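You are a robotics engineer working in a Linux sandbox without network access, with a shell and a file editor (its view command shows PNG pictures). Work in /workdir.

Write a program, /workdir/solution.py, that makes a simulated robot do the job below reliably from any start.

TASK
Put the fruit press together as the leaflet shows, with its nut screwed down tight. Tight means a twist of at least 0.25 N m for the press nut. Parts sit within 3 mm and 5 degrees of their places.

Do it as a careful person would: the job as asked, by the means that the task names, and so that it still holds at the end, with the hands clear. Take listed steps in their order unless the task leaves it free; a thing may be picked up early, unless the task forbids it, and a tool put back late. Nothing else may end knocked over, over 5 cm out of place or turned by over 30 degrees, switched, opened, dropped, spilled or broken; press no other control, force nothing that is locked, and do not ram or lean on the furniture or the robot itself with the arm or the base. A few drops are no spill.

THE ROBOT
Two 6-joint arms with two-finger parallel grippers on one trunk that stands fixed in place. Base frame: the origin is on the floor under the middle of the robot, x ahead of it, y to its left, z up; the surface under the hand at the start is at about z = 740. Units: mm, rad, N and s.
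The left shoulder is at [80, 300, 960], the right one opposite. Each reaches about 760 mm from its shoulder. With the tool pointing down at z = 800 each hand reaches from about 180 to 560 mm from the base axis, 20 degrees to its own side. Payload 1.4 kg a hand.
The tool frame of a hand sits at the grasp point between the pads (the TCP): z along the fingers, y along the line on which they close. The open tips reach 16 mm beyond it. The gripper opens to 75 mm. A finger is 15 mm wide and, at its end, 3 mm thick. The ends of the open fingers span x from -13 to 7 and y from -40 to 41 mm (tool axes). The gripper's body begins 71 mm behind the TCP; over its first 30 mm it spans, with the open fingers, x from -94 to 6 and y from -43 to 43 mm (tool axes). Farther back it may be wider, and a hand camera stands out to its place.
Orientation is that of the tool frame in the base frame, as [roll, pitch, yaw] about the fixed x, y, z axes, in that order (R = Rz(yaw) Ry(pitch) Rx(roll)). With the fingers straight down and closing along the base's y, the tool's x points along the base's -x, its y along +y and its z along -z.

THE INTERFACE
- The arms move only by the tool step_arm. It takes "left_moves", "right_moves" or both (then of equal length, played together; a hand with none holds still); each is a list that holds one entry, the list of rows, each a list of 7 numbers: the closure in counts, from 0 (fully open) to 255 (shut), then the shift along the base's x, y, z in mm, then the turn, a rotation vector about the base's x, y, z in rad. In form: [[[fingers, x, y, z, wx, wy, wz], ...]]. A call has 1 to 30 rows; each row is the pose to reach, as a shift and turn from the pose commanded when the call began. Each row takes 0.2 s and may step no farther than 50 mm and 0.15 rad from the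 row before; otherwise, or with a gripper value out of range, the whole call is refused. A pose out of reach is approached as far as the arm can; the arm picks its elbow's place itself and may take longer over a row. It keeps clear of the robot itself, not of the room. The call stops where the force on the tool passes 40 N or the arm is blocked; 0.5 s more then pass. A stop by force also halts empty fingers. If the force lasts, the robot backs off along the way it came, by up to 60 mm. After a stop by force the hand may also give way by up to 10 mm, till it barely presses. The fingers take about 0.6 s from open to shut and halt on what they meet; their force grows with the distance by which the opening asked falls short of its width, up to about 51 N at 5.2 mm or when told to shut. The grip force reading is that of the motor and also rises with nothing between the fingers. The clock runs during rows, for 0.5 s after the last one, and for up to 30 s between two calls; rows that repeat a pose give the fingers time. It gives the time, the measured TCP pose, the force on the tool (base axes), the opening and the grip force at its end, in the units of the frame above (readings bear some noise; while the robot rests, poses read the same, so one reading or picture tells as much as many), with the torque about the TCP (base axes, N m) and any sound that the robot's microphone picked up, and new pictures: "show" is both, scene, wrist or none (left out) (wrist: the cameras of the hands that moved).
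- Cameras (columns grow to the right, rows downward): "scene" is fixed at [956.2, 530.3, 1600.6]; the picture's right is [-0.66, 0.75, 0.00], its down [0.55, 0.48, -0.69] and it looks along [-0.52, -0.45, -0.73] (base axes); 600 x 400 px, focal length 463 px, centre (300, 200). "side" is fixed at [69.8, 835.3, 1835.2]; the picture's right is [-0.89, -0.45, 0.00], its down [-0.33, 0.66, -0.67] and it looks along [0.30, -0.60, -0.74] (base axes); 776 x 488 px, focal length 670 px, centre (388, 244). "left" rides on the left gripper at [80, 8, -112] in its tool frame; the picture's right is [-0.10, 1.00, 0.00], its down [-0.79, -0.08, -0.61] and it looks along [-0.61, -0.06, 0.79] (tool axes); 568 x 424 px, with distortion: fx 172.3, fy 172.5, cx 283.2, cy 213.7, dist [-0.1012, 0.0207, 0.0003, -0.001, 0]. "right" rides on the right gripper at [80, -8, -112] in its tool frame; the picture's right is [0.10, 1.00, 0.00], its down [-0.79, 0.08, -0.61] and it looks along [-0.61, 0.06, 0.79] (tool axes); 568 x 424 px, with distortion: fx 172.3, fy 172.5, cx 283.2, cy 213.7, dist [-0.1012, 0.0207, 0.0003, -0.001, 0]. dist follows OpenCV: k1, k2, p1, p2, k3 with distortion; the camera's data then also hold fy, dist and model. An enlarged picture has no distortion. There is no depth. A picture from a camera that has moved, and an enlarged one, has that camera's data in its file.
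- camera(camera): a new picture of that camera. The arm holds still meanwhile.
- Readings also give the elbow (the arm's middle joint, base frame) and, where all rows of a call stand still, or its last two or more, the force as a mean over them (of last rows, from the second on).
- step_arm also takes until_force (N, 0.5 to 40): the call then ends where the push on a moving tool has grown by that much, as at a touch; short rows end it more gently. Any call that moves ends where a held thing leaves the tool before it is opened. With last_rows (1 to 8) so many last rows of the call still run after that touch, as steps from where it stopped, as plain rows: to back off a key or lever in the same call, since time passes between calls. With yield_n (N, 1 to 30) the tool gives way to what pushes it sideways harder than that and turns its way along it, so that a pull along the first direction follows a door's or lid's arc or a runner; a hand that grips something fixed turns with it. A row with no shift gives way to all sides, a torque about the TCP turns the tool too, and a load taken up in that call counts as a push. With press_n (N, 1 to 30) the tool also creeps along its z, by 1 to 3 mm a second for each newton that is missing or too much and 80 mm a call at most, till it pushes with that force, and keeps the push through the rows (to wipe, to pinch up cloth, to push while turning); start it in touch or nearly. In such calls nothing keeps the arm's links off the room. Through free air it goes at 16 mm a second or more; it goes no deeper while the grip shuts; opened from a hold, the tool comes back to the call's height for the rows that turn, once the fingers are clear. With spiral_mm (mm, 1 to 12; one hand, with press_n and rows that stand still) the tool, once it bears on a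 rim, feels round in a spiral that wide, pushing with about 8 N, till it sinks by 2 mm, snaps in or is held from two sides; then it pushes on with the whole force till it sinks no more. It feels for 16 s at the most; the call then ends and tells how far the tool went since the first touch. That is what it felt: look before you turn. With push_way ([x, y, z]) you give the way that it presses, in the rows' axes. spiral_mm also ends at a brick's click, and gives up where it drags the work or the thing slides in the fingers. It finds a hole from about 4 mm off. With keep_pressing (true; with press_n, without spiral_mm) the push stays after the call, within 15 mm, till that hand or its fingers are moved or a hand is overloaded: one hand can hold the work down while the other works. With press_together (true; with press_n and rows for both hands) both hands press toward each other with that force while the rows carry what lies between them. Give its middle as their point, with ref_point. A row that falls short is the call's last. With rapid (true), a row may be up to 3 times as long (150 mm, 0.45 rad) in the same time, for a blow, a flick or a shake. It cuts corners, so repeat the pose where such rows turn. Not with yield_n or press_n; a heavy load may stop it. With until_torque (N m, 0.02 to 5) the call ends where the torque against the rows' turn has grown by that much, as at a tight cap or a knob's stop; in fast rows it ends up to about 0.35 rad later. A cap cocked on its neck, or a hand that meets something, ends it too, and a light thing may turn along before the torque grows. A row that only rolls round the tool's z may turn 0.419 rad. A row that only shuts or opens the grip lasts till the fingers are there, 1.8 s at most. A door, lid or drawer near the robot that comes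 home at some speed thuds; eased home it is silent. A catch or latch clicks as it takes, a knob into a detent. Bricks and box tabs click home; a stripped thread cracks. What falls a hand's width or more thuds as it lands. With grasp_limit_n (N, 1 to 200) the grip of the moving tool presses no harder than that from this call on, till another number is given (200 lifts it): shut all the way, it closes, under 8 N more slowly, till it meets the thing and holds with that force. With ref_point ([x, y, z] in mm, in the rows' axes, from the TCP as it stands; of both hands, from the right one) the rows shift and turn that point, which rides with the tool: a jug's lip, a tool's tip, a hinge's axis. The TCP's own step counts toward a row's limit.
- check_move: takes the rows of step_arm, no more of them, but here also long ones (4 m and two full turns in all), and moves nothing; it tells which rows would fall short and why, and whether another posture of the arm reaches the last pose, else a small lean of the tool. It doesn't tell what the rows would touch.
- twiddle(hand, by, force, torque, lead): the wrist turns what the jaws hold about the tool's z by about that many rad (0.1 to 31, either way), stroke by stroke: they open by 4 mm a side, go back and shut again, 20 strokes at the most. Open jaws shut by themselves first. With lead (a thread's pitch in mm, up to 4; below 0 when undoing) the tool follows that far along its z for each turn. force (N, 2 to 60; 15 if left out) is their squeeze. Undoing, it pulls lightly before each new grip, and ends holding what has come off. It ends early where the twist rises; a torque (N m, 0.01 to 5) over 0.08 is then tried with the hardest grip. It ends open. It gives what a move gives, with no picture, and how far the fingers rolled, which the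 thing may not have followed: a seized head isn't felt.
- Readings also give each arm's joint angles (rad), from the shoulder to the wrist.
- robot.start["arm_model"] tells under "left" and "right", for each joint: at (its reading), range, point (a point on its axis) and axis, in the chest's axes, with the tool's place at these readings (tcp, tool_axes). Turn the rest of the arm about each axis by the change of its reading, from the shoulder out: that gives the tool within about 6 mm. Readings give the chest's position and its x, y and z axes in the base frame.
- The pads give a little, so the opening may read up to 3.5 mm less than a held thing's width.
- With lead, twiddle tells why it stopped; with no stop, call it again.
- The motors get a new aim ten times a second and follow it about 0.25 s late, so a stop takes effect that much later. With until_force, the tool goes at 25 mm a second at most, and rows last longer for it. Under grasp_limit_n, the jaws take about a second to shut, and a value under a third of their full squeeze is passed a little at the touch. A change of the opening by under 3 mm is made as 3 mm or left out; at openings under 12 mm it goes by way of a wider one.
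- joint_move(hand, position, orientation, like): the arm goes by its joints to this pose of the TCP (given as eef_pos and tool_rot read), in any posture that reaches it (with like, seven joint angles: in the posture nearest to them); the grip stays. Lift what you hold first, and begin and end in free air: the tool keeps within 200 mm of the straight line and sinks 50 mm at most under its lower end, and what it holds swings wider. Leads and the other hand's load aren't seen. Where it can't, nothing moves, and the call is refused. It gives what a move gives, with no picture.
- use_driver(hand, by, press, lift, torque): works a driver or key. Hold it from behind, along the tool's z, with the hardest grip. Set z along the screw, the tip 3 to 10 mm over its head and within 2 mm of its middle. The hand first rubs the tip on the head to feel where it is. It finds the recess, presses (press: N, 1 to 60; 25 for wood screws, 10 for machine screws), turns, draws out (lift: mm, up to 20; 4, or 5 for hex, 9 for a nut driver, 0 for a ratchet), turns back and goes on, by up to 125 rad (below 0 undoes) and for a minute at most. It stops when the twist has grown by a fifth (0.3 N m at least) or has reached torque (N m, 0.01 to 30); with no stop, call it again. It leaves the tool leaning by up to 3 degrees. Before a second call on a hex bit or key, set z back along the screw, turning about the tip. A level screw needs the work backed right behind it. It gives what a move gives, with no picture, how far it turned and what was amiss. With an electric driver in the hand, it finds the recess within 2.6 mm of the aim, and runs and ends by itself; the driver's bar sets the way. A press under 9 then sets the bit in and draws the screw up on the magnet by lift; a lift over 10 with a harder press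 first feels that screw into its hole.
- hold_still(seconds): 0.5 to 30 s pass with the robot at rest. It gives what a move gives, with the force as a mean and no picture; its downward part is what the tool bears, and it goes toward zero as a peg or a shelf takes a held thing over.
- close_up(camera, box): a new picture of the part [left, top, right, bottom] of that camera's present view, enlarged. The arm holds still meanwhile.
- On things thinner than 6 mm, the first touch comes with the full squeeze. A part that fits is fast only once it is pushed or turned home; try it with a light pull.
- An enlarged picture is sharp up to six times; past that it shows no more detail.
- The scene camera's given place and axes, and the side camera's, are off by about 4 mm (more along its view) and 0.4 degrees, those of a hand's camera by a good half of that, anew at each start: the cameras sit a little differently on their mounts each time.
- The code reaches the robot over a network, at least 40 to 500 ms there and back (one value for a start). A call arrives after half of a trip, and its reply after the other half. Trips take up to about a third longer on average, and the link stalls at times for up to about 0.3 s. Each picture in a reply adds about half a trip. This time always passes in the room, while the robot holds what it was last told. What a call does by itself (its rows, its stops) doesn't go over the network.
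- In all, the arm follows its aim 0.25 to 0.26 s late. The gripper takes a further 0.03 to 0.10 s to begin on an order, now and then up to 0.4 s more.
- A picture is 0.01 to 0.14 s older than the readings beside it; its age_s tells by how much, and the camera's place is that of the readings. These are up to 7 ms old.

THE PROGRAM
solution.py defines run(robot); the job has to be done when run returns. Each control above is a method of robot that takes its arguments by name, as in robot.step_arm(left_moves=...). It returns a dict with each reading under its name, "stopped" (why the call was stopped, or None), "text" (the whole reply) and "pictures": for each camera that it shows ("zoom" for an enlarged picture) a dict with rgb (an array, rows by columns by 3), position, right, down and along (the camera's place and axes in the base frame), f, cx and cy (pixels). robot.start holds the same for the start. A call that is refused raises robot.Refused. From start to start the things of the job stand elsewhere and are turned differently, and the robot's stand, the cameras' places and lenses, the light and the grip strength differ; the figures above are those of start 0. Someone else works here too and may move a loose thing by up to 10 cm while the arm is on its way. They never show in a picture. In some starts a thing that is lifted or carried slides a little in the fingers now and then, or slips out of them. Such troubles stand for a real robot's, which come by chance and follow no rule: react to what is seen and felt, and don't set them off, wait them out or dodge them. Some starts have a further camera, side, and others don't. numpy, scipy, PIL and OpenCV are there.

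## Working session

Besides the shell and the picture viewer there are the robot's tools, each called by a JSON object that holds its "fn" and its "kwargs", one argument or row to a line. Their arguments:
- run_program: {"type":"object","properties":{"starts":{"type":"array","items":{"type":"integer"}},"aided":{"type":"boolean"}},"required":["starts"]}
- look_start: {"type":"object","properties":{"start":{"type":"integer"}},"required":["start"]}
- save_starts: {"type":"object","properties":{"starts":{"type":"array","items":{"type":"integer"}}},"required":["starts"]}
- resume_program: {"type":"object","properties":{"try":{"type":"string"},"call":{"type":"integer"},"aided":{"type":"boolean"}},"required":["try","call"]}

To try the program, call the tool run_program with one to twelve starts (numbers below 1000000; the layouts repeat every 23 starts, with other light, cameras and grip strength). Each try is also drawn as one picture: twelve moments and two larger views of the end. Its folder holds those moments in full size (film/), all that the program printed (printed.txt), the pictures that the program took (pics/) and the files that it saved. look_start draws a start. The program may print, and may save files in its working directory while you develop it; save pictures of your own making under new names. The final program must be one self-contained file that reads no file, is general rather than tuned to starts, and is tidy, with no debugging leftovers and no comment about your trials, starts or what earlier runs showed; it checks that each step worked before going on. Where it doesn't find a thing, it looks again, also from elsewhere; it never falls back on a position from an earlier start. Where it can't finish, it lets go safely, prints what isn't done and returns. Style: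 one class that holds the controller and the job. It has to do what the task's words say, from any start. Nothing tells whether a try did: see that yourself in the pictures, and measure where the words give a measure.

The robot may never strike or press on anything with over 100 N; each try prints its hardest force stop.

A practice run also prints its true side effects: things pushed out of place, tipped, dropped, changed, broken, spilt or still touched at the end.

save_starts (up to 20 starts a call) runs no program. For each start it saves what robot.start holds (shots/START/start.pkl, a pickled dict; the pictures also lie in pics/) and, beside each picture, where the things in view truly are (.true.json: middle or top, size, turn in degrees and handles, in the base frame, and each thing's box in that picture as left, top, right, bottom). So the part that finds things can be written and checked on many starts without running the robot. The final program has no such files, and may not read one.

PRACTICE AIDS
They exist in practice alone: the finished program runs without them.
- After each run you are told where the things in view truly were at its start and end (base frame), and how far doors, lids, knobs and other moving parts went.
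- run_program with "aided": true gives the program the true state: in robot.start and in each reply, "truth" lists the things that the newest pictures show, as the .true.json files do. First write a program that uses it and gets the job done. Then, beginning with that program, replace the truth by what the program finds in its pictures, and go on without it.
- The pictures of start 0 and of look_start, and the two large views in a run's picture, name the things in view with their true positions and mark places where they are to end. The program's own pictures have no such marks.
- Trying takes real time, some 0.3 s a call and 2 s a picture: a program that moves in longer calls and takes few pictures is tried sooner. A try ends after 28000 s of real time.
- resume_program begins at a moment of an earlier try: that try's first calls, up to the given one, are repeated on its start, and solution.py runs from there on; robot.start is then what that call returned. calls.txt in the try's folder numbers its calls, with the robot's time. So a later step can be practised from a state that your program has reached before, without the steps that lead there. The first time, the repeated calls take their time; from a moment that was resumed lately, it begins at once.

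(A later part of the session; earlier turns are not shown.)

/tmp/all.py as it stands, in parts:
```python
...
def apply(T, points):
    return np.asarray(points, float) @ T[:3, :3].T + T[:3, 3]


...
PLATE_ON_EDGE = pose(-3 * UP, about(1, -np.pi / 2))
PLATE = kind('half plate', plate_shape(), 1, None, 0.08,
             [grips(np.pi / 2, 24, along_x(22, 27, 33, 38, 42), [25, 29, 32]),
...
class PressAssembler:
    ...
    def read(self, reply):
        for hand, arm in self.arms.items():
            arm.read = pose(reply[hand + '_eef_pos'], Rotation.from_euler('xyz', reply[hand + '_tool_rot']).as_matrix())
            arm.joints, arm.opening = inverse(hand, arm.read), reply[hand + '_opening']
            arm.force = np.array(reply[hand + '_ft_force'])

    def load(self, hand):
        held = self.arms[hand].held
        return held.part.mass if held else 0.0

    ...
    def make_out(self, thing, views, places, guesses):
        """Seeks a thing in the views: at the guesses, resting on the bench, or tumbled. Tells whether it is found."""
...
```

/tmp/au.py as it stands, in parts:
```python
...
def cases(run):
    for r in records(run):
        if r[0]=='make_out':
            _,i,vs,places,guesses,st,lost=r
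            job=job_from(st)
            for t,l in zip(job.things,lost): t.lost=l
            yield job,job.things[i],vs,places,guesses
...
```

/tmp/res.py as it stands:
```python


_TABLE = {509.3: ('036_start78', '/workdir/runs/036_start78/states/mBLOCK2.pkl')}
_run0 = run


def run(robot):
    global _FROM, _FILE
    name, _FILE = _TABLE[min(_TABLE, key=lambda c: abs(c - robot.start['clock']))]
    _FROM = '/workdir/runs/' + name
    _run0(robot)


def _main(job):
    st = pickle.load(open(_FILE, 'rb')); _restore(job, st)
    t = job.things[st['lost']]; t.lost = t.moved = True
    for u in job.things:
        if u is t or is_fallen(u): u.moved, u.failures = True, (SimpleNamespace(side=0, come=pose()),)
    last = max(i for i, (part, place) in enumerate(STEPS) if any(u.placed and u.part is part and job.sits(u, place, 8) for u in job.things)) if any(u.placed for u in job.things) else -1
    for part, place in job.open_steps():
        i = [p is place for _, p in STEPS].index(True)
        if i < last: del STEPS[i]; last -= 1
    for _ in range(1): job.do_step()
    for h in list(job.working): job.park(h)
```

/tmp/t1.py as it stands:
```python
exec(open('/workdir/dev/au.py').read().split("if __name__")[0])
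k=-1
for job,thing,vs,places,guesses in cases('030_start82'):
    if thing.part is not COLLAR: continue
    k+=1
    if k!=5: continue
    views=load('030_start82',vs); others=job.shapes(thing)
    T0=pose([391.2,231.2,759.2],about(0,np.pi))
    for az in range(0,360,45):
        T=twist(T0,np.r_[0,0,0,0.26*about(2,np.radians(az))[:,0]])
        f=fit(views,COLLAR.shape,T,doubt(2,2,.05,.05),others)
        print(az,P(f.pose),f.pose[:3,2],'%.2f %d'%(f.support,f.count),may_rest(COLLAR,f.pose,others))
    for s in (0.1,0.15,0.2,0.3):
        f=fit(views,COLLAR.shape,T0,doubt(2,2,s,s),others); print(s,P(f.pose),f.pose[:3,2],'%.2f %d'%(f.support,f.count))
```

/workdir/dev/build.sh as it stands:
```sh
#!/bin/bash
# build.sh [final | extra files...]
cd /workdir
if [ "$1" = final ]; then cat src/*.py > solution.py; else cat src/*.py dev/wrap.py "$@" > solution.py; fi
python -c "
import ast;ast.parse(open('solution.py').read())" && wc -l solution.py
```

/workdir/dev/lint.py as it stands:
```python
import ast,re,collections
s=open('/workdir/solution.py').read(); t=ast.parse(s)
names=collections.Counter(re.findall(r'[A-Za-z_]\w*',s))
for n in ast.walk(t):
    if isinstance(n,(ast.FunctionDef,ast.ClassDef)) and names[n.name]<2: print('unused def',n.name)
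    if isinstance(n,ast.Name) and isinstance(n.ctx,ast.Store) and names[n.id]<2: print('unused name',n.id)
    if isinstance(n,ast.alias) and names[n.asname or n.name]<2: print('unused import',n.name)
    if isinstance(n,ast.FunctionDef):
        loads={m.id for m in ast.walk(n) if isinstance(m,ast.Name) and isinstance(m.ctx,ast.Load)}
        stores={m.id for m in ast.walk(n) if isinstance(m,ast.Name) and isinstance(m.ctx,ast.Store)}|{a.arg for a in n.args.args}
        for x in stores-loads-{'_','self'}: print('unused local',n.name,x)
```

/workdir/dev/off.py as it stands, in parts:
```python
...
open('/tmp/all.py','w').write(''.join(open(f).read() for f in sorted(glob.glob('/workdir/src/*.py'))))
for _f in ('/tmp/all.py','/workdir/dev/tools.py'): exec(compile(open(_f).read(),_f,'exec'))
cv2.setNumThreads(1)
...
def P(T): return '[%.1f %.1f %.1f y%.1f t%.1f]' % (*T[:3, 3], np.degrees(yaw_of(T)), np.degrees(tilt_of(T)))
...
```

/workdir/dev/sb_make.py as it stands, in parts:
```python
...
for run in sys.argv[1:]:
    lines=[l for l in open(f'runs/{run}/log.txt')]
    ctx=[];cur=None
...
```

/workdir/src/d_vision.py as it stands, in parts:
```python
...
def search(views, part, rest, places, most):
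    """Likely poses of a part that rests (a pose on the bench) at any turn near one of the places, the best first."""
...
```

```bash
cd /workdir && sed -i "s#^open('/tmp/all.py','w').write(.*#_all='/tmp/all%d.py'%os.getpid(); open(_all,'w').write(''.join(open(f).read() for f in sorted(glob.glob(os.environ.get('SRC','/workdir/src')+'/*.py'))))#; s#for _f in ('/tmp/all.py',#for _f in (_all,#" dev/off.py && head -8 dev/off.py && cat dev/au.py dev/mo.py dev/t1.py dev/multi.py dev/chaos.py
```

```text
import os
os.environ['OMP_NUM_THREADS']=os.environ['OPENBLAS_NUM_THREADS']='1'
import pickle, time, sys, json, glob
from PIL import Image
_all='/tmp/all%d.py'%os.getpid(); open(_all,'w').write(''.join(open(f).read() for f in sorted(glob.glob(os.environ.get('SRC','/workdir/src')+'/*.py'))))
for _f in (_all,'/workdir/dev/tools.py'): exec(compile(open(_f).read(),_f,'exec'))
cv2.setNumThreads(1)
np.set_printoptions(precision=2,suppress=True,linewidth=190,legacy='1.25')
exec(open('/workdir/dev/off.py').read())
def job_from(st):
    class R: start=pickle.load(open('/workdir/shots/0/start.pkl','rb')); Refused=KeyError
    job=PressAssembler(R); job.errors, job.cov, job.mounts = st['errors'], st['cov'], st['mounts']
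    job.things=[Thing(globals()[n],T,p) for n,T,p in st['things']]; job.base=job.things[0]; job.bench=st['bench']
    return job
def cases(run):
    for r in records(run):
        if r[0]=='make_out':
            _,i,vs,places,guesses,st,lost=r
            job=job_from(st)
            for t,l in zip(job.things,lost): t.lost=l
            yield job,job.things[i],vs,places,guesses
def load(run,vs):
    V=views_of(run,[n for n,_ in vs])
    for n,c in vs: V[n].camera=c
    return [V[n] for n,_ in vs]
if __name__=='__main__':
  for run in sorted(os.path.basename(os.path.dirname(f)) for f in glob.glob('/workdir/runs/02[78]_*/rec.pkl')):
    k=0
    for job,thing,vs,places,guesses in cases(run):
        if len(vs)!=3 or len(places)>3000 or np.linalg.norm(places.mean(0)-job.base.pose[:3,3])>110 or sum(t.placed for t in job.things)<4: continue
        k+=1
        if k>3: break
        views=load(run,vs); out=[]
        for part,place in STEPS[:15]:
            T=job.base.pose@place; own=[t for t in job.things if t.part is part and t.placed and job.sits(t,place,8)]
            if not own and part is not STAVE: continue
            others=job.shapes(*own)
            f=fit(views,part.shape,own[0].pose if own else T,doubt(1.5,1,0.015,0.02),others)
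            g=np.mean([colour_gauge(v,part,others)(apply(f.pose,part.core)) for v in views])
            out.append('%s%s %.2f/%d/%.1f'%('' if own else '!',part.name[:3],f.support,f.count,g))
        print(run,[n for n,_ in vs],' '.join(out),flush=True)
# replay make_out records: python dev/mo.py RUN PARTNAME k0 k1 ...   (k = index among that part's records); draws the result
exec(open('/workdir/dev/au.py').read().split("if __name__")[0])
run,name=sys.argv[1:3]; ks=list(map(int,sys.argv[3:]))
def draw(view, shape, T, others):
    im = (255 * (view.rgb / 255) ** 0.7).astype(np.uint8); E = visible_edges(view, shape, T, others)
    if len(E.uv):
        for uv, w, g in zip(E.uv, E.way, nearest_peaks(*edge_peaks(view, E, 4), np.zeros(len(E.uv)), 1.2)[1]):
            t = w[::-1] * [1, -1]
            cv2.line(im, tuple(np.rint((uv - t) * 16).astype(int)), tuple(np.rint((uv + t) * 16).astype(int)), (0, 255, 255) if g > .4 else (255, 0, 255), 1, cv2.LINE_AA, 4)
    return im[..., ::-1]
k=-1
for job,thing,vs,places,guesses in cases(run):
    if not thing.part.name.startswith(name): continue
    k+=1
    if k not in ks: continue
    views=load(run,vs); t=time.time()
    r=job.make_out(thing,views,places,list(guesses)[:2]+job.free_slots(thing))
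    f=fit(views,thing.part.shape,thing.pose,doubt(1,1,.01,.01),job.shapes(thing),False)
    print(run,k,[n for n,_ in vs],r,P(thing.pose),'sup %.2f n %d'%(f.support,f.count),'%.0fs'%(time.time()-t),flush=True)
    for v in views[:2]: cv2.imwrite('/tmp/mo_%s_%s%d_%d.png'%(run[-2:],name,k,v.number),draw(v,thing.part.shape,thing.pose,job.shapes(thing)))
exec(open('/workdir/dev/au.py').read().split("\nif __name__")[0])
run,name=sys.argv[1:3]; ks=list(map(int,sys.argv[3:]))
_fit=fit; LOG=[]
def fit(views,shape,T,cov,others,rough=True):
    f=_fit(views,shape,T,cov,others,rough); LOG.append((f.support,f.count,T,f.pose,np.sqrt(cov[3,3]),others)); return f
k=-1
for job,thing,vs,places,guesses in cases(run):
    if not thing.part.name.startswith(name): continue
    k+=1
    if k not in ks: continue
    views=load(run,vs); t=time.time(); LOG.clear(); part=thing.part
    r=job.make_out(thing,views,places,list(guesses))
    print(run,k,[n for n,_ in vs],r,P(thing.pose),'%.0fs'%(time.time()-t))
    for i in np.argsort([-l[0] for l in LOG])[:6]:
        s,n,T,S,w,o=LOG[i]; print('  #%d sup %.2f n %d w %.2f'%(i,s,n,w),apply(T,part.middle).round(),T[:3,2],'->',apply(S,part.middle).round(),S[:3,2],S[:3,0],may_rest(part,S,o))
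# python dev/multi.py LAST RUN:NAME:k ... [+extra.py]: a solution that resumes each run at the k-th make_out of that part, and goes on for one step
exec(open('/workdir/dev/au.py').read().split("\nif __name__")[0])
import re
table={}; extra=[a[1:] for a in sys.argv if a[0]=='+']
for a in sys.argv[2:]:
    if a[0]=='+': continue
    run,name,k=a.split(':')
    rs=[r for r in records(run) if r[0]=='make_out' and r[5]['things'][r[1]][0]==name]
    r=rs[int(k)]; st=dict(r[5],lost=r[1]); f='/workdir/runs/%s/states/m%s%s.pkl'%(run,name,k); pickle.dump(st,open(f,'wb'))
    line=[l for l in open('/workdir/runs/%s/calls.txt'%run) if re.match(r'\s*%d\b'%st['calls'],l)][0]
    print(run,'call',st['calls'],line.strip()[:70])
    table[float(re.findall(r'\d+\.\d+',line)[0])]=(run,f)
open('/tmp/res.py','w').write('''

_TABLE = %r
_run0 = run


def run(robot):
    global _FROM, _FILE
    name, _FILE = _TABLE[min(_TABLE, key=lambda c: abs(c - robot.start['clock']))]
    _FROM = '/workdir/runs/' + name
    _run0(robot)


def _main(job):
    st = pickle.load(open(_FILE, 'rb')); _restore(job, st)
    t = job.things[st['lost']]; t.lost = t.moved = True
    for u in job.things:
        if u is t or is_fallen(u): u.moved, u.failures = True, (SimpleNamespace(side=0, come=pose()),)
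    last = max(i for i, (part, place) in enumerate(STEPS) if any(u.placed and u.part is part and job.sits(u, place, 8) for u in job.things)) if any(u.placed for u in job.things) else -1
    for part, place in job.open_steps():
        i = [p is place for _, p in STEPS].index(True)
        if i < last: del STEPS[i]; last -= 1
    for _ in range(%d): job.do_step()
    for h in list(job.working): job.park(h)
'''%(table,int(sys.argv[1])))
os.system('/workdir/dev/build.sh /tmp/res.py '+' '.join(extra))


# ======================================================================== chaos (practice only)
_C = SimpleNamespace(rng=None, rows=None, slip=0.6, slide=0.25, move=0.15, done=set(), only=None, early=0.75)


def _chaos_step_arm(s, **kw):
    call = _Robot.__getattr__(s, 'step_arm')
    hand = 'left' if 'left_moves' in kw else 'right'
    rows, arm = kw[hand + '_moves'][0], _D.job.arms[hand]
    if _C.rows is None or not arm.held: return call(**kw)
    if _C.rows >= len(rows):
        _C.rows -= len(rows); return call(**kw)
    k, _C.rows = _C.rows, None
    wide = int(np.clip(255 * (1 - (arm.opening + 14) / 75), 0, 255))
    rows = rows[:k] + [[wide] + r[1:] for r in rows[k:k + 2]]
    rows = (rows + [rows[-1]])[:30]
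    call(**{hand + '_moves': [rows]})
    r = dict(call(**{hand + '_moves': [[[255, 0, 0, 0, 0, 0, 0]] * 2]}))
    _D.job.read(r)
    say('CHAOS slip', arm.held.part.name, 'at', _p(_D.job.tool(hand) @ arm.hold), 'local', apply(inv(_D.job.base.pose), (_D.job.tool(hand) @ arm.hold)[:3, 3]), 'open', arm.opening)
    r['stopped'] = 'the held thing left the tool'
    return r


_Robot.step_arm = _chaos_step_arm
_c_take, _c_lower, _c_step, _c_leave = PressAssembler.take, PressAssembler.lower, PressAssembler.do_step, PressAssembler.leave


def _chaos_take(self, plan):
    _C.rows = None
    _c_take(self, plan)
    arm = self.arms[plan.hand]
    if plan.thing not in _C.done and not plan.nudge and (_C.only is None or plan.thing.part.name in _C.only):
        _C.done.add(plan.thing); x = _C.rng.random()
        if x < _C.slip * (0.35 if plan.thing.part is STAVE else 1.3):
            _C.rows = int(_C.rng.integers(0, 7) if _C.rng.random() < _C.early else _C.rng.integers(7, 24))
        elif _C.rng.random() < _C.slide:
            d = _C.rng.uniform(-1, 1, 6) * [4, 0, 4, 0, 0.1, 0]
            arm.hold = arm.first_hold = pose(PAD) @ twist(np.eye(4), d) @ pose(-PAD) @ arm.hold
            say('CHAOS slide', _x(d))


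def _chaos_lower(self, *a):
    _C.rows = None
    return _c_lower(self, *a)


def _chaos_leave(self, *a, **kw):
    _C.rows = None
    return _c_leave(self, *a, **kw)


def _chaos_step(self):
    part, place = self.open_steps()[0]
    if _C.rng is None: _C.rng = np.random.default_rng(int(self.mounts['scene'][0, 3] * 10 + self.mounts['scene'][1, 3] * 1000) % 100000 + globals().get('_SEED', 0))
    loose = [t for t in self.things if t.part is part and not t.placed]
    if _C.rng.random() < _C.move * (0.15 if part is STAVE else 1):
        t = loose[_C.rng.integers(len(loose))]
        t = ([s for s, _, inside in self.slots(part) if inside is t] or [t])[0]
        for _ in range(50):
            T = twist(t.pose, np.r_[about(2, _C.rng.uniform(0, 7))[:, 0] * _C.rng.uniform(20, 100), 0, 0, _C.rng.uniform(-0.4, 0.4)])
            if clearance(apply(T, t.part.skin)[None] + UP, np.zeros(len(t.part.skin)), self.obstacles(t, *self.contents(t)), bench=100)[0] > 25:
                say('CHAOS move', t.part.name, _p(t.pose), '->', _p(T)); self.relocate(t, T); break
    try: _c_step(self)
    except self.troubles as e:
        part, place = self.open_steps()[0]
        say('CHAOS FAILED', part.name, e); print('CHAOS FAILED', part.name, e)
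        with suppress(*self.troubles): self.free_hands()
        if not any(part is p for p in (STAVE, STRAINER, HOOP)): raise
        bad = max([t for t in self.things if t.part is part and not t.placed], key=lambda t: (len(t.failures), t.lost))
        bad.part = SimpleNamespace(**vars(part), spoilt=True)
        for t in self.things: t.lost = False
        del STEPS[[p is place for _, p in STEPS].index(True)]


PressAssembler.take, PressAssembler.lower, PressAssembler.do_step, PressAssembler.leave = _chaos_take, _chaos_lower, _chaos_step, _chaos_leave
PressAssembler.tighten = lambda self, nut: None
```

```bash
cd /workdir && time python dev/sb3.py src; python dev/sb4.py src; for r in runs/0[34]*/; do [ -f $r/log.txt ] && echo $r $(grep -c " make_out " $r/log.txt); done | grep -v " 0$"
```

```text
===== src
STAVE   final n 311 lat q50/90/max [0.63 1.07 4.13] >2.2: 5 sup q0/10/50 [0.55 0.66 0.74] <.5: 0
        hold  n 338 lat q50/90/max [0.73 1.31 6.98] >3: 5 prior >3: 42 027_start37:79(4/6) 030_start69:83(4/4) 030_start70:117(4/3) 030_start84:175(4/5) 030_start84:177(7/4)
PLATE   final n  60 lat q50/90/max [0.63 1.03 1.33] >2.2: 0 sup q0/10/50 [0.66 0.72 0.77] <.5: 0
        hold  n  60 lat q50/90/max [0.73 1.55 3.3 ] >3: 1 prior >3: 4 040_start121:26(3/1)
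BLOCK   final n  63 lat q50/90/max [0.65 1.26 2.07] >2.2: 0 sup q0/10/50 [0.61 0.67 0.72] <.5: 0
        hold  n  60 lat q50/90/max [0.64 1.31 1.78] >3: 0 prior >3: 8 
HOOP    final n  30 lat q50/90/max [0.65 1.03 1.82] >2.2: 0 sup q0/10/50 [0.45 0.53 0.59] <.5: 1
        hold  n  30 lat q50/90/max [0.8  1.89 2.9 ] >3: 0 prior >3: 15 
COLLAR  final n  42 lat q50/90/max [0.63 1.04 2.16] >2.2: 0 sup q0/10/50 [0.66 0.69 0.73] <.5: 0
        hold  n  42 lat q50/90/max [0.57 1.07 1.58] >3: 0 prior >3: 4 
runs/030_start69/ 75
runs/030_start70/ 26
runs/030_start71/ 68
runs/030_start73/ 13
runs/030_start74/ 47
runs/030_start75/ 9
runs/030_start76/ 26
runs/030_start77/ 12
runs/030_start78/ 19
runs/030_start80/ 22
runs/030_start82/ 62
runs/030_start84/ 46
runs/031_start78/ 19
runs/032_start77/ 1
runs/033_start77/ 9
runs/034_start77/ 9
runs/035_start75/ 2
runs/036_start78/ 5
runs/037_start78/ 9
runs/038_start78/ 1
runs/040_start113/ 2
runs/040_start122/ 65
runs/040_start21/ 1
runs/040_start94/ 2
runs/040_start97/ 1
runs/040_start98/ 1
real	4m6.531s
user	3m52.036s
sys	0m2.255s
```

```bash
cd /workdir && mkdir -p /tmp/v1 && cp final_v1.py /tmp/v1/all.py && cat > dev/mr.py <<'EOF'
# regression of make_out on the first records of each hunt: python dev/mr.py OUT runs...
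exec(open('/workdir/dev/au.py').read().split("\nif __name__")[0])
import re,ast
CL={'stave': [0, 0, 50], 'half plate': [29.5, 0, 21], 'block': [0, 0, 33], 'hoop': [0, 0, 11.5], 'collar': [0, 0, 8]}
out=open(sys.argv[1],'w')
for run in sys.argv[2:]:
    lines=[l for l in open(f'runs/{run}/log.txt') if ' make_out ' in l]
    prev=None;k=0;done=False;count={}
    for i,((job,thing,vs,places,guesses),l) in enumerate(zip(cases(run),lines)):
        idx=job.things.index(thing)
        if prev!=idx: k=0;done=False
        prev=None if ' True ' in l else idx
        k+=1
        if k>2 or done: continue
        count[idx]=count.get(idx,0)+1
        if count[idx]>3: continue
        views=load(run,vs); t=time.time()
        r=done=job.make_out(thing,views,places,list(guesses))
        truth=ast.literal_eval(l.split('truth ')[1]); d=''
        if truth and r:
            c=apply(thing.pose,CL[thing.part.name]); tt=min(truth,key=lambda t:np.linalg.norm(c-t[0])); d='d %.0f tilt %s'%(np.linalg.norm(c-tt[0]),tt[2])
        print(run,i,thing.part.name.replace(' ',''),len(vs),r,P(thing.pose) if r else '',d,'%.0fs'%(time.time()-t),file=out,flush=True)
EOF
R="030_start69 030_start70 030_start71 030_start73 030_start74 030_start75 030_start76 030_start77 030_start78 030_start80 030_start82 030_start84 040_start113 040_start122 040_start21 040_start94 040_start97 040_start98"
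mkdir -p /tmp/v2 && cat src/*.py > /tmp/v2/all.py
(SRC=/tmp/v1 nohup python dev/mr.py /tmp/mr_v1.txt $R > /tmp/mr1.err 2>&1 &); (SRC=/tmp/v2 nohup python dev/mr.py /tmp/mr_v2.txt $R > /tmp/mr2.err 2>&1 &); sleep 120; cat /tmp/mr1.err /tmp/mr2.err /tmp/mr_v1.txt /tmp/mr_v2.txt; cat runs/039_start21/printed.txt; grep -E "TROUBLE|make_out" runs/040_start21/log.txt | cut -c1-200
```

```text
030_start69 0 halfplate 3 True [358.8 -95.4 739.3 y-26.8 t1.3] d 5 tilt 0 9s
030_start69 1 halfplate 3 True [453.0 -426.1 739.0 y-5.1 t0.1] d 7 tilt 0 10s
030_start69 2 block 3 True [676.1 -391.9 751.4 y-107.8 t90.1] d 6 tilt 90 7s
030_start69 3 block 3 True [520.5 -74.4 806.1 y-92.5 t0.3] d 5 tilt 0 6s
030_start69 4 stave 3 True [609.1 96.3 756.7 y66.6 t90.1] d 4 tilt 90 6s
030_start69 5 stave 3 True [555.3 4.9 785.6 y54.1 t0.3] d 4 tilt 180 6s
030_start69 6 stave 3 True [591.3 -300.5 756.5 y106.6 t90.1] d 6 tilt 90 6s
030_start69 7 stave 3 True [397.3 -139.3 748.2 y54.2 t90.0] d 5 tilt 90 6s
030_start69 8 stave 3 False   5s
030_start69 9 stave 5 False   9s
030_start69 11 stave 3 True [476.1 132.3 762.9 y-12.4 t89.7] d 4 tilt 90 6s
030_start69 12 stave 3 True [501.3 203.8 747.7 y90.6 t0.4] d 79 tilt 90 6s
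030_start69 13 stave 3 False   5s
030_start69 14 stave 3 True [730.3 -331.1 744.0 y120.5 t89.5] d 5 tilt 90 5s
030_start69 30 hoop 3 False   4s
030_start69 31 hoop 5 True [640.5 304.0 741.3 y-4.8 t0.7] d 5 tilt 0 6s
030_start69 32 nut 3 True [412.5 357.6 740.3 y105.2 t1.2]  9s
030_start69 0 halfplate 3 True [358.6 -95.1 739.8 y-26.6 t0.8] d 5 tilt 0 9s
030_start69 1 halfplate 3 True [453.0 -425.9 739.1 y-4.8 t0.2] d 7 tilt 0 11s
030_start69 2 block 3 True [676.1 -391.9 751.4 y-107.8 t90.1] d 6 tilt 90 7s
030_start69 3 block 3 True [520.8 -74.2 806.4 y-92.9 t0.5] d 4 tilt 0 7s
030_start69 4 stave 3 True [609.1 96.3 756.7 y66.6 t90.1] d 4 tilt 90 6s
030_start69 5 stave 3 True [555.4 4.7 785.6 y53.9 t0.2] d 4 tilt 180 7s
030_start69 6 stave 3 True [591.3 -300.5 756.5 y106.6 t90.1] d 6 tilt 90 7s
030_start69 7 stave 3 True [397.3 -139.3 748.4 y54.3 t90.1] d 5 tilt 90 7s
030_start69 8 stave 3 False   5s
030_start69 9 stave 5 False   10s
030_start69 11 stave 3 True [476.1 132.3 762.9 y-47.9 t89.8] d 4 tilt 90 6s
030_start69 12 stave 3 True [501.5 204.1 747.8 y90.9 t0.6] d 79 tilt 90 7s
030_start69 13 stave 3 False   5s
030_start69 14 stave 3 True [730.3 -331.1 744.0 y120.5 t89.5] d 5 tilt 90 5s
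030_start69 30 hoop 3 False   4s
030_start69 31 hoop 5 True [640.5 304.0 741.3 y-4.8 t0.7] d 5 tilt 0 7s
the hoop slipped out of the fingers; trying again
no hand could bring the hoop to its place from where it was; trying again
the hoop slipped out of the fingers; trying again
the nut stands a twist of 0.82 N m
the press is put together
 636.6  1008    TROUBLE the nut slipped out of the fingers
 646.4  1031    make_out nut (v101 v102 v103) True [409.5 381.1 739.7 y94.1 t1.0] truth []
```

```bash
cd /workdir && grep -h "TROUBLE" runs/02[6-9]*/log.txt runs/03[0-8]*/log.txt runs/040*/log.txt | sed 's/^ *[0-9.]* *[0-9]* *//' | cut -c1-90 | sort | uniq -c | sort -rn | head -50; cat runs/039_start98/printed.txt; grep -l "missed the hoop" runs/*/log.txt
```

```text
     55 TROUBLE no hand can bring the block to its place
     47 TROUBLE no hand can bring the strainer to its place
     42 TROUBLE no hand can bring the stave to its place
     30 TROUBLE the half plate slipped out of the fingers
     29 TROUBLE no hand could bring the block to its place from where it was
     21 TROUBLE the stave slipped out of the fingers
     21 TROUBLE the block slipped out of the fingers
     16 TROUBLE the nut is lost
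     14 TROUBLE no hand can bring the half plate to its place
     13 TROUBLE the half plate is not where it was
     11 TROUBLE the strainer slipped out of the fingers
      9 TROUBLE no hand could bring the strainer to its place from where it was
      8 TROUBLE the left hand finds no place to look from
      8 TROUBLE the half plate is lost
      7 TROUBLE the collar is lost
      7 TROUBLE the block is not where it was
      6 TROUBLE the stave is lost
      6 TROUBLE the nut slipped out of the fingers
      6 TROUBLE the fingers missed the nut
      6 TROUBLE the collar slipped out of the fingers
      5 TROUBLE no hand can bring the nut to its place
      4 TROUBLE the strainer is not where it was
      4 TROUBLE the stave does not go into its place
      4 TROUBLE the nut is not where it was
      4 TROUBLE the hoop slipped out of the fingers
      3 TROUBLE the left arm was stopped: out of reach
      3 TROUBLE the collar is not where it was
      2 TROUBLE the rack is not where it was
      2 TROUBLE the left arm was stopped: the held thing left the tool
      2 TROUBLE the fingers do not get around the hoop
      1 TROUBLE the stave is not where it was
      1 TROUBLE the right arm was stopped: stopped in row 30 (right hand): the arm was blocked (ha
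      1 TROUBLE the left arm was stopped: stopped in row 3 (left hand): the held thing left the to
      1 TROUBLE the hoop is not where it was
      1 TROUBLE the holder is not where it was
      1 TROUBLE the fingers missed the strainer
      1 TROUBLE the fingers missed the stave
      1 TROUBLE the fingers do not get around the stave
      1 TROUBLE the collar does not stay in its place
      1 TROUBLE not to be found: nut
      1 TROUBLE no hand could bring the half plate to its place from where it was
the half plate slipped out of the fingers; trying again
the fingers missed the hoop; trying again
the fingers missed the hoop; trying again
the collar slipped out of the fingers; trying again
the nut stands a twist of 0.83 N m
the press is put together
runs/009_start0/log.txt
```

```bash
cd /workdir && grep -n "" runs/039_start98/calls.txt | sed -n '405,470p' | cut -c1-200; ls runs/039_start98/pics | tail -60 | head -30; grep -n -A22 "=== STEP 15" runs/040_start98/log.txt | cut -c1-200
```

```text
405:405 658.1 s step_arm
406:406 659.5 s step_arm
407:407 666.0 s step_arm
408:408 666.1 s close_up
409:409 666.4 s close_up
410:410 667.7 s step_arm
411:411 668.5 s step_arm
412:412 669.3 s step_arm
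413:413 670.1 s step_arm
414:414 671.3 s step_arm
415:415 672.8 s step_arm
416:416 673.6 s step_arm
417:417 674.8 s step_arm
418:418 676.0 s step_arm
419:419 676.0 s close_up
420:420 676.4 s close_up
421:421 680.7 s step_arm
422:422 680.8 s close_up
423:423 681.9 s step_arm
424:424 683.3 s step_arm
425:425 684.2 s step_arm
426:426 685.0 s step_arm
427:427 686.2 s step_arm
428:428 687.6 s step_arm
429:429 692.3 s step_arm
430:430 692.6 s close_up
431:431 693.0 s close_up
432:432 694.4 s step_arm
433:433 695.2 s step_arm
434:434 696.0 s step_arm
435:435 696.8 s step_arm
436:436 698.2 s step_arm
437:437 699.0 s step_arm
438:438 699.8 s step_arm
439:439 700.6 s step_arm
440:440 701.4 s step_arm
441:441 702.1 s step_arm
442:442 703.0 s step_arm
443:443 704.2 s step_arm
444:444 705.4 s step_arm
445:445 705.5 s close_up
446:446 705.9 s close_up
447:447 712.1 s step_arm
448:448 718.8 s step_arm
449:449 719.6 s step_arm
450:450 719.6 s close_up
451:451 720.0 s close_up
452:452 721.3 s step_arm
453:453 722.5 s step_arm
454:454 723.3 s step_arm
455:455 724.1 s step_arm
456:456 724.8 s step_arm
457:457 726.0 s step_arm
458:458 727.2 s step_arm
459:459 728.4 s step_arm
460:460 731.9 s step_arm
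461:461 732.0 s close_up
462:462 736.3 s step_arm
463:463 736.4 s close_up
464:464 736.7 s close_up
465:465 744.9 s step_arm
466:466 745.0 s close_up
467:467 749.6 s step_arm
468:468 749.7 s close_up
469:469 750.0 s close_up
470:470 756.9 s step_arm
597_zoom.json
597_zoom.png
598_zoom.json
598_zoom.png
603_zoom.json
603_zoom.png
604_zoom.json
604_zoom.png
610_zoom.json
610_zoom.png
611_zoom.json
611_zoom.png
618_zoom.json
618_zoom.png
619_zoom.json
619_zoom.png
625_zoom.json
625_zoom.png
626_zoom.json
626_zoom.png
632_zoom.json
632_zoom.png
633_zoom.json
633_zoom.png
639_zoom.json
639_zoom.png
640_zoom.json
640_zoom.png
647_zoom.json
647_zoom.png
653: 623.2   966  === STEP 15 after call 402
654- 623.2   966  do_step
655- 623.2   966   choose (hoop[754.9 251.2 740.0 y10.8 t0.0]) ([0.0 0.0 126.0 y0.0 t0.0])
656- 623.2   966    -> {hoop left merit 3.73 w14/28 lean 55 pad [70.  0. 21.] [754.9 251.2 740.0 y90.8 t0.0] -> [0.0 0.0 126.0 y30.0 t0.0]}
657- 623.2   966   take {hoop left merit 3.73 w14/28 lean 55 pad [70.  0. 21.] [754.9 251.2 740.0 y90.8 t0.0] -> [0.0 0.0 126.0 y30.0 t0.0]}
658- 623.2   966    travel left [745.3 321.0 804.5 y-179.2 t125.0]
659- 628.0   969     . call 403 l 16 miss [1.03 2.52 1.04] F [ 3.3 -0.7  0. ] open 28.1
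660- 628.0   970    fit HOOP (v90) sup 0.55 n 175 [-2.1 0.1 -3.6 | -0.1 0.8 0.1] [752.8 251.3 736.4 y90.9 t0.8] TRUE-EST [ 6.06 -9.3   3.12] yaw -102.0 tilt 0
661- 629.3   971    . call 405 l 2 miss [0.52 0.05 0.96] F [-7.1  0.6  1.2] open 28.1
662- 630.5   972    . call 406 l 3 miss [-0.56 -0.35  0.51] F [-1.   0.3  1.3] open 28.1
663- 631.2   973    . call 407 l 1 miss [-0.99  1.9  -1.  ] F [-3.9 -0.9  1. ] open 28.1
664- 632.1   974    . call 408 l 1 miss [0.21 0.09 0.61] F [-5.2  0.5  0.8] open 28.1
665- 634.7   976    . call 410 l 4 miss [ 0.86 -1.57 -0.14] F [ 0.6  0.  -2.8] open 13.8
666- 634.7   976   put {hoop left merit 3.73 w14/28 lean 55 pad [70.  0. 21.] [754.9 251.2 740.0 y90.8 t0.0] -> [0.0 0.0 126.0 y30.0 t0.0]}
667- 634.7   976    travel left [624.0 -1.2 926.3 y120.4 t124.8]
668- 639.2   981     . call 411 l 14 miss [-2.26 -1.65  2.9 ] F [ 0.3 -1.  -0.5] open 12.7
669- 639.2   981    examine_hold left True
670- 639.2   982     fit BASE (v91) sup 0.76 n 728 [-0.0 -0.0 -0.1 | 0.0 -0.0 0.0] [567.4 -43.2 739.9 y0.4 t0.0] 
671- 639.2   983     fit BASE (v92) sup 0.66 n 153 [0.2 1.4 -2.0 | 0.2 0.1 0.1] [567.6 -41.7 738.0 y0.6 t0.2] 
672- 639.2   984     fit HOOP (v91 v92) sup 0.69 n 158 [-3.8 5.9 -1.2 | 1.2 0.4 -0.9] [560.9 -39.8 903.7 y28.8 t0.8] TRUE-EST [ 2.12 -7.07 -1.15] yaw -165.0 tilt 1
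673- 639.2   984     fit HOOP (v91 v92) sup 0.69 n 159 [-3.8 6.1 -1.5 | 1.0 0.5 -0.2] [560.9 -39.6 903.3 y29.5 t0.7] TRUE-EST [ 2.1 -7.3 -0.8] yaw -165.0 tilt 1
674- 639.2   984     fit HOOP (v91 v92) sup 0.69 n 161 [-3.8 6.1 -1.6 | 1.0 0.6 -0.0] [560.9 -39.5 903.2 y29.7 t0.7] TRUE-EST [ 2.07 -7.33 -0.71] yaw -165.0 tilt 1
675- 641.1   985    . call 414 l 2 miss [-0.2  -0.63  0.75] F [-0.6  1.4 -0.9] open 12.7
```

```bash
cd /workdir && sleep 570; wc -l /tmp/mr_v1.txt /tmp/mr_v2.txt; tail -1 /tmp/mr_v2.txt
```

```text
  101 /tmp/mr_v1.txt
   99 /tmp/mr_v2.txt
  200 total
030_start82 0 halfplate 3 True [369.3 -205.3 739.6 y24.2 t0.3] d 3 tilt 0 12s
```

```bash
cd /workdir && for i in $(seq 57); do pgrep -f dev/mr.py >/dev/null || break; sleep 10; done; wc -l /tmp/mr_v1.txt /tmp/mr_v2.txt; tail -1 /tmp/mr_v2.txt
```

```text
  131 /tmp/mr_v1.txt
  130 /tmp/mr_v2.txt
  261 total
040_start98 0 collar 3 True [441.9 81.3 740.0 y0.0 t0.1] d 7 tilt 0 5s
```

```bash
cd /workdir && cat > dev/mr_cmp.py <<'EOF'
import re,sys,numpy as np
def rd(f):
    D={}
    for l in open(f):
        w=l.split(); D[w[0],int(w[1])]=l.strip()
    return D
A,B=rd(sys.argv[1]),rd(sys.argv[2])
def pos(l):
    m=re.search(r'\[(\S+) (\S+) (\S+) y(\S+) t(\S+)\]',l); return np.array(m.groups(),float) if m else None
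def d(l):
    m=re.search(r' d (\d+)',l); return int(m.group(1)) if m else None
for k in sorted({*A,*B}):
    a,b=A.get(k,'-'),B.get(k,'-'); pa,pb=pos(a),pos(b)
    same=(pa is None and pb is None) or (pa is not None and pb is not None and ((np.linalg.norm(pa[:3]-pb[:3])<5 and abs(pa[4]-pb[4])<8) or (d(a) is not None and max(d(a),d(b))<14)))
    if not same or (d(b) or 0)>14: print('old',a,'\nnew',b,'\n')
EOF
python dev/mr_cmp.py /tmp/mr_v1.txt /tmp/mr_v2.txt; cat /tmp/mr?.err
```

```text
old 030_start69 12 stave 3 True [501.3 203.8 747.7 y90.6 t0.4] d 79 tilt 90 6s 
new 030_start69 12 stave 3 True [501.5 204.1 747.8 y90.9 t0.6] d 79 tilt 90 7s 

old 040_start122 1 nut 3 False   11s 
new 040_start122 1 nut 3 True [521.8 275.0 785.3 y-3.3 t91.4]  11s 
```

```bash
cd /workdir && python dev/lint.py; awk 'length>120' src/*.py; python dev/multi.py 1 040_start122:NUT:0
```

```text
unused def _restore
unused import sys
unused def __getattr__
2284 solution.py
040_start122 call 633 633 998.6 s close_up
```

{"fn": "resume_program", "kwargs": {
  "try": "040_start122",
  "call": 633,
  "aided": true
}}

```text
start 122: the program ran to its end; ended at 1267 s after 160 calls; force stops 0; side effects: none; picture: runs/041_start122/film.png
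truly, at the start (base frame, mm): oak stave middle [547.0, 347.0, 798.0], turned -94.0 degrees; oak stave middle [544.0, 305.0, 798.0], turned -94.0 degrees; oak stave middle [541.0, 263.0, 798.0], turned -94.0 degrees; oak stave middle [538.0, 222.0, 798.0], turned -94.0 degrees; oak stave middle [535.0, 180.0, 798.0], turned -94.0 degrees; oak stave middle [547.0, -230.0, 798.0], turned -89.0 degrees; oak stave middle [548.0, -272.0, 798.0], turned -89.0 degrees; oak stave middle [549.0, -314.0, 798.0], turned -89.0 degrees; oak stave middle [550.0, -356.0, 798.0], turned -89.0 degrees; oak stave middle [551.0, -398.0, 798.0], turned -89.0 degrees; steel hoop middle [751.0, 243.0, 751.0], turned -87.0 degrees; half plate middle [435.0, -227.0, 761.0], turned -108.0 degrees; press block middle [683.0, -183.0, 773.0], turned -66.0 degrees; half plate middle [432.0, -374.0, 761.0], turned -93.0 degrees; press block middle [685.0, -280.0, 773.0], turned -72.0 degrees; thrust collar middle [420.0, 58.0, 748.0], turned -80.0 degrees
truly, at the end (base frame, mm): oak stave middle [507.0, -29.0, 835.0], turned 162.0 degrees; oak stave middle [531.0, -104.0, 835.0], turned -126.0 degrees; oak stave middle [570.0, 17.0, 835.0], turned -90.0 degrees; oak stave middle [506.0, -71.0, 835.0], turned -162.0 degrees; oak stave middle [609.0, 4.0, 835.0], turned -126.0 degrees; oak stave middle [634.0, -70.0, 835.0], turned -18.0 degrees; oak stave middle [610.0, -104.0, 835.0], turned -54.0 degrees; oak stave middle [570.0, -117.0, 835.0], turned -90.0 degrees; oak stave middle [531.0, 5.0, 835.0], turned -54.0 degrees; oak stave middle [634.0, -29.0, 835.0], turned 19.0 degrees; steel hoop middle [569.0, -51.0, 876.0], turned -140.0 degrees; half plate middle [601.0, -49.0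, 806.0], turned -89.0 degrees; press block middle [572.0, -75.0, 840.0], turned -90.0 degrees; half plate middle [541.0, -49.0, 806.0], turned 90.0 degrees; press block middle [571.0, -23.0, 840.0], turned -90.0 degrees; thrust collar middle [569.0, -49.0, 881.0], turned -37.0 degrees
the nut stands a twist of 0.93 N m
```

```bash
cd /workdir && grep -vE "^\s*[0-9.]+ +[0-9]+ +(\.|fit BASE|travel|park)" runs/041_start122/log.txt | cut -c1-190 | head -50
```

```text
   0.0     0  === STEP 17 after call 633
   0.0     0  do_step
   0.0     0   hunt nut[555.6 213.8 740.0 y-69.3 t6.0] [0.0 0.0 160.4 y0.0 t0.0]
1006.9    19    make_out nut (v1 v2 v3) True [521.9 275.1 785.9 y-3.3 t92.1] truth []
1006.9    20    fit NUT (v1 v2 v3) sup 0.72 n 464 [0.0 0.1 -0.2 | 0.2 -0.0 -0.0] [521.9 275.1 785.8 y-3.3 t91.9] 
1006.9    20   choose (nut[521.9 275.1 785.9 y-3.3 t92.1]) ([0.0 0.0 160.4 y0.0 t0.0])
1006.9    22    -> {nut left merit 2.80 w12/26 lean -8 pad [37.  3. 30.] [521.9 275.1 785.9 y176.7 t92.1] -> [-140.5 139.5 162.3 y145.0 t68.0] HANDOVER}
1006.9    22   take {nut left merit 2.80 w12/26 lean -8 pad [37.  3. 30.] [521.9 275.1 785.9 y176.7 t92.1] -> [-140.5 139.5 162.3 y145.0 t68.0] HANDOVER}
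1022.2    35    fit NUT (v4) sup 0.76 n 118 [2.8 0.9 -2.2 | 2.2 -0.4 0.2] [524.7 276.0 783.7 y177.3 t89.9] 
1037.9    55   take {nut right merit 3.69 w34/48 lean 35 pad [ 0.  0. 37.] [430.3 88.4 902.3 y-35.0 t68.0] -> [0.0 0.0 160.4 y0.0 t0.0]}
1043.4    66    fit NUT (v5) sup 0.76 n 122 [-0.9 2.1 2.5 | -1.5 0.6 4.4] [430.0 90.7 906.4 y-33.8 t66.6] 
1050.2    77    leave left axial=True
1062.2    95   put {nut right merit 3.69 w34/48 lean 35 pad [ 0.  0. 37.] [430.3 88.4 902.3 y-35.0 t68.0] -> [0.0 0.0 160.4 y0.0 t0.0]}
1066.6   102    examine_hold right True
1066.6   106     fit NUT (v6 v7) sup 0.65 n 205 [-1.5 0.8 0.2 | 0.8 0.8 -1.9] [570.0 -48.5 918.5 y-1.9 t1.2] 
1066.6   106     fit NUT (v6 v7) sup 0.65 n 205 [-1.6 0.8 0.2 | 0.8 0.9 -1.9] [569.9 -48.5 918.5 y-1.8 t1.2] 
1066.6   106     fit NUT (v6 v7) sup 0.65 n 205 [-1.6 0.8 0.2 | 0.8 0.8 -1.9] [570.0 -48.5 918.5 y-1.9 t1.2] 
1069.5   109    lower right [570.9 -51.1 900.4 y0.0 t0.0] 9.00
1070.7   111     -> True
1070.7   111    leave right
1074.0   118    fit NUT (v8 v9) sup 0.72 n 313 [-0.5 -0.7 0.4 | -0.4 0.7 -0.8] [570.5 -51.7 900.8 y-0.8 t0.8] 
1074.0   118   tighten nut[570.5 -51.7 900.8 y-0.8 t0.8]
1074.0   118    choose_crank nut[570.5 -51.7 900.8 y-0.8 t0.8]
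1074.0   118     -> (right 0.80)
1079.1   126    fit NUT (v10 v11) sup 0.73 n 323 [-0.2 -0.3 -0.1 | 0.3 0.5 -0.6] [570.7 -51.3 900.8 y-0.6 t0.6] 
1079.1   127    crank right nut[570.7 -51.3 900.8 y-0.6 t0.6] 0.80
1089.8   138     -> 0.00
1089.8   141    fit NUT (v12 v13) sup 0.69 n 337 [0.2 -0.3 -1.4 | -0.3 -0.1 -3.5] [571.1 -51.4 899.4 y41.5 t0.3] 
1089.8   141    crank right nut[571.1 -51.4 899.4 y41.5 t0.3] 0.80
1102.1   153     -> 0.00
1102.1   157    fit NUT (v14 v15) sup 0.70 n 335 [0.1 -0.3 -0.3 | -0.3 -0.1 -1.5] [571.0 -51.4 899.1 y43.5 t0.3] 
1102.1   157    crank right nut[571.0 -51.4 899.1 y43.5 t0.3] 0.80
1114.4   169     -> 0.00
1114.4   172    fit NUT (v16 v17) sup 0.68 n 327 [0.1 -0.5 -1.0 | -0.4 0.1 -2.2] [570.9 -51.5 898.0 y42.8 t0.4] 
1114.4   172    crank right nut[570.9 -51.5 898.0 y42.8 t0.4] 0.80
1126.7   185     -> 0.00
1126.7   189    fit NUT (v18 v19) sup 0.70 n 337 [-0.0 -0.5 -1.0 | -0.3 0.1 -3.1] [570.8 -51.5 897.0 y41.9 t0.3] 
1126.7   189    crank right nut[570.8 -51.5 897.0 y41.9 t0.3] 0.80
1138.7   203     -> 0.00
1138.7   206    fit NUT (v20 v21) sup 0.68 n 327 [-0.1 -0.4 -0.6 | -0.3 0.3 -2.3] [570.8 -51.4 896.5 y42.7 t0.4] 
1138.7   206    crank right nut[570.8 -51.4 896.5 y42.7 t0.4] 0.80
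1151.0   219     -> 0.00
1151.0   222    fit NUT (v22 v23) sup 0.69 n 336 [-0.2 -0.7 -1.2 | -0.3 0.2 -2.9] [570.7 -51.7 895.2 y42.1 t0.4] 
1151.0   222    crank right nut[570.7 -51.7 895.2 y42.1 t0.4] 0.80
1163.3   234     -> 0.00
1163.3   239    fit NUT (v24 v25) sup 0.69 n 331 [-0.2 -0.5 -1.1 | -0.3 0.2 -2.6] [570.7 -51.5 894.2 y42.4 t0.4] 
1163.3   239    crank right nut[570.7 -51.5 894.2 y42.4 t0.4] 0.80
1175.5   250     -> 0.00
1175.5   255    fit NUT (v26 v27) sup 0.69 n 328 [-0.2 -0.4 -1.1 | -0.3 0.4 -2.7] [570.7 -51.4 893.1 y42.3 t0.5] 
1175.5   255    crank right nut[570.7 -51.4 893.1 y42.3 t0.5] 0.80
```

View /workdir/runs/041_start122/film.png

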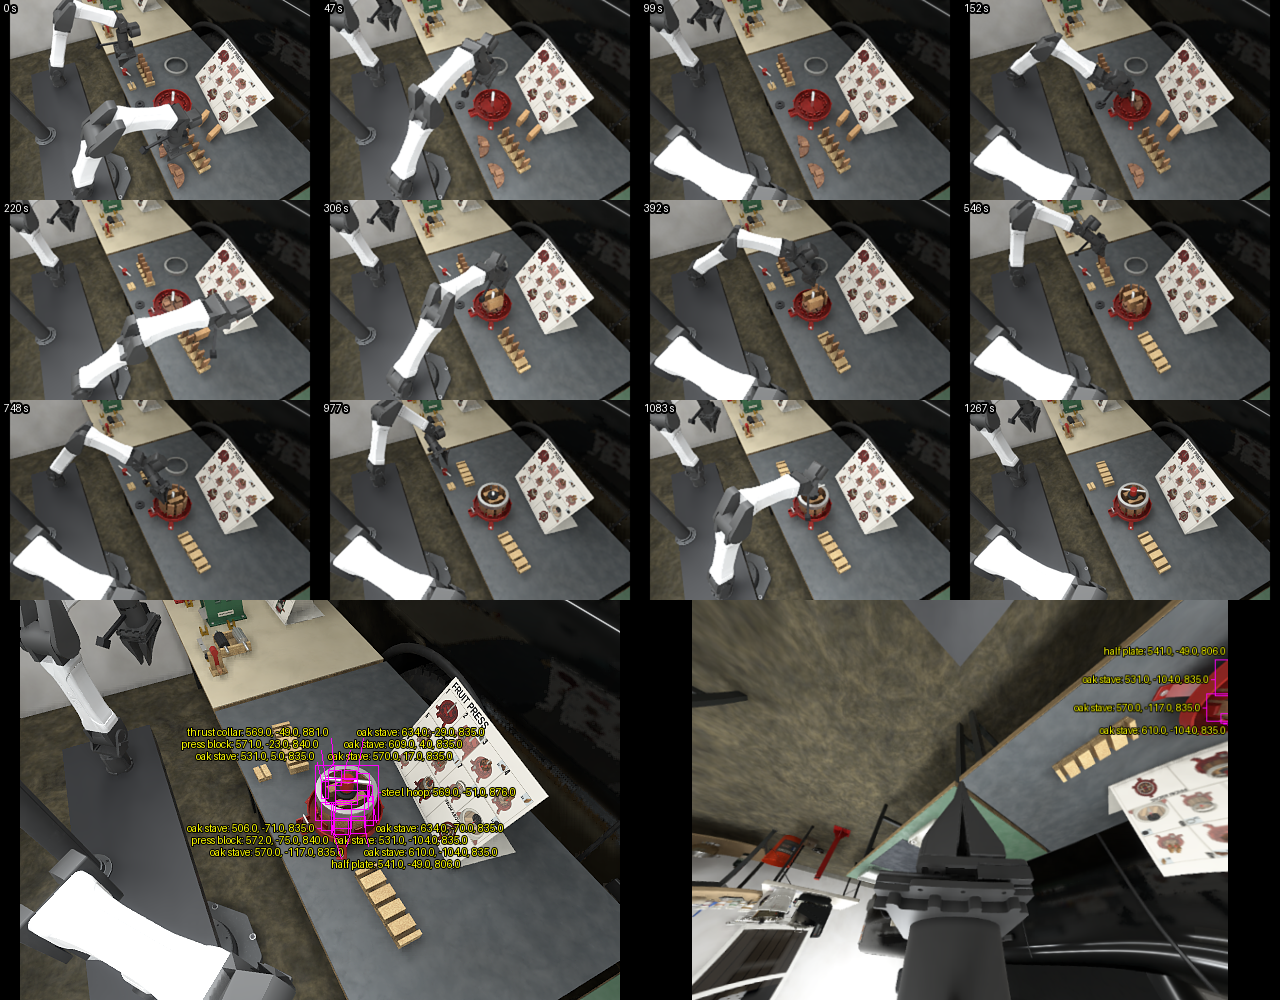

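```bash
cd /workdir && dev/build.sh
```

```text
2260 solution.py
```

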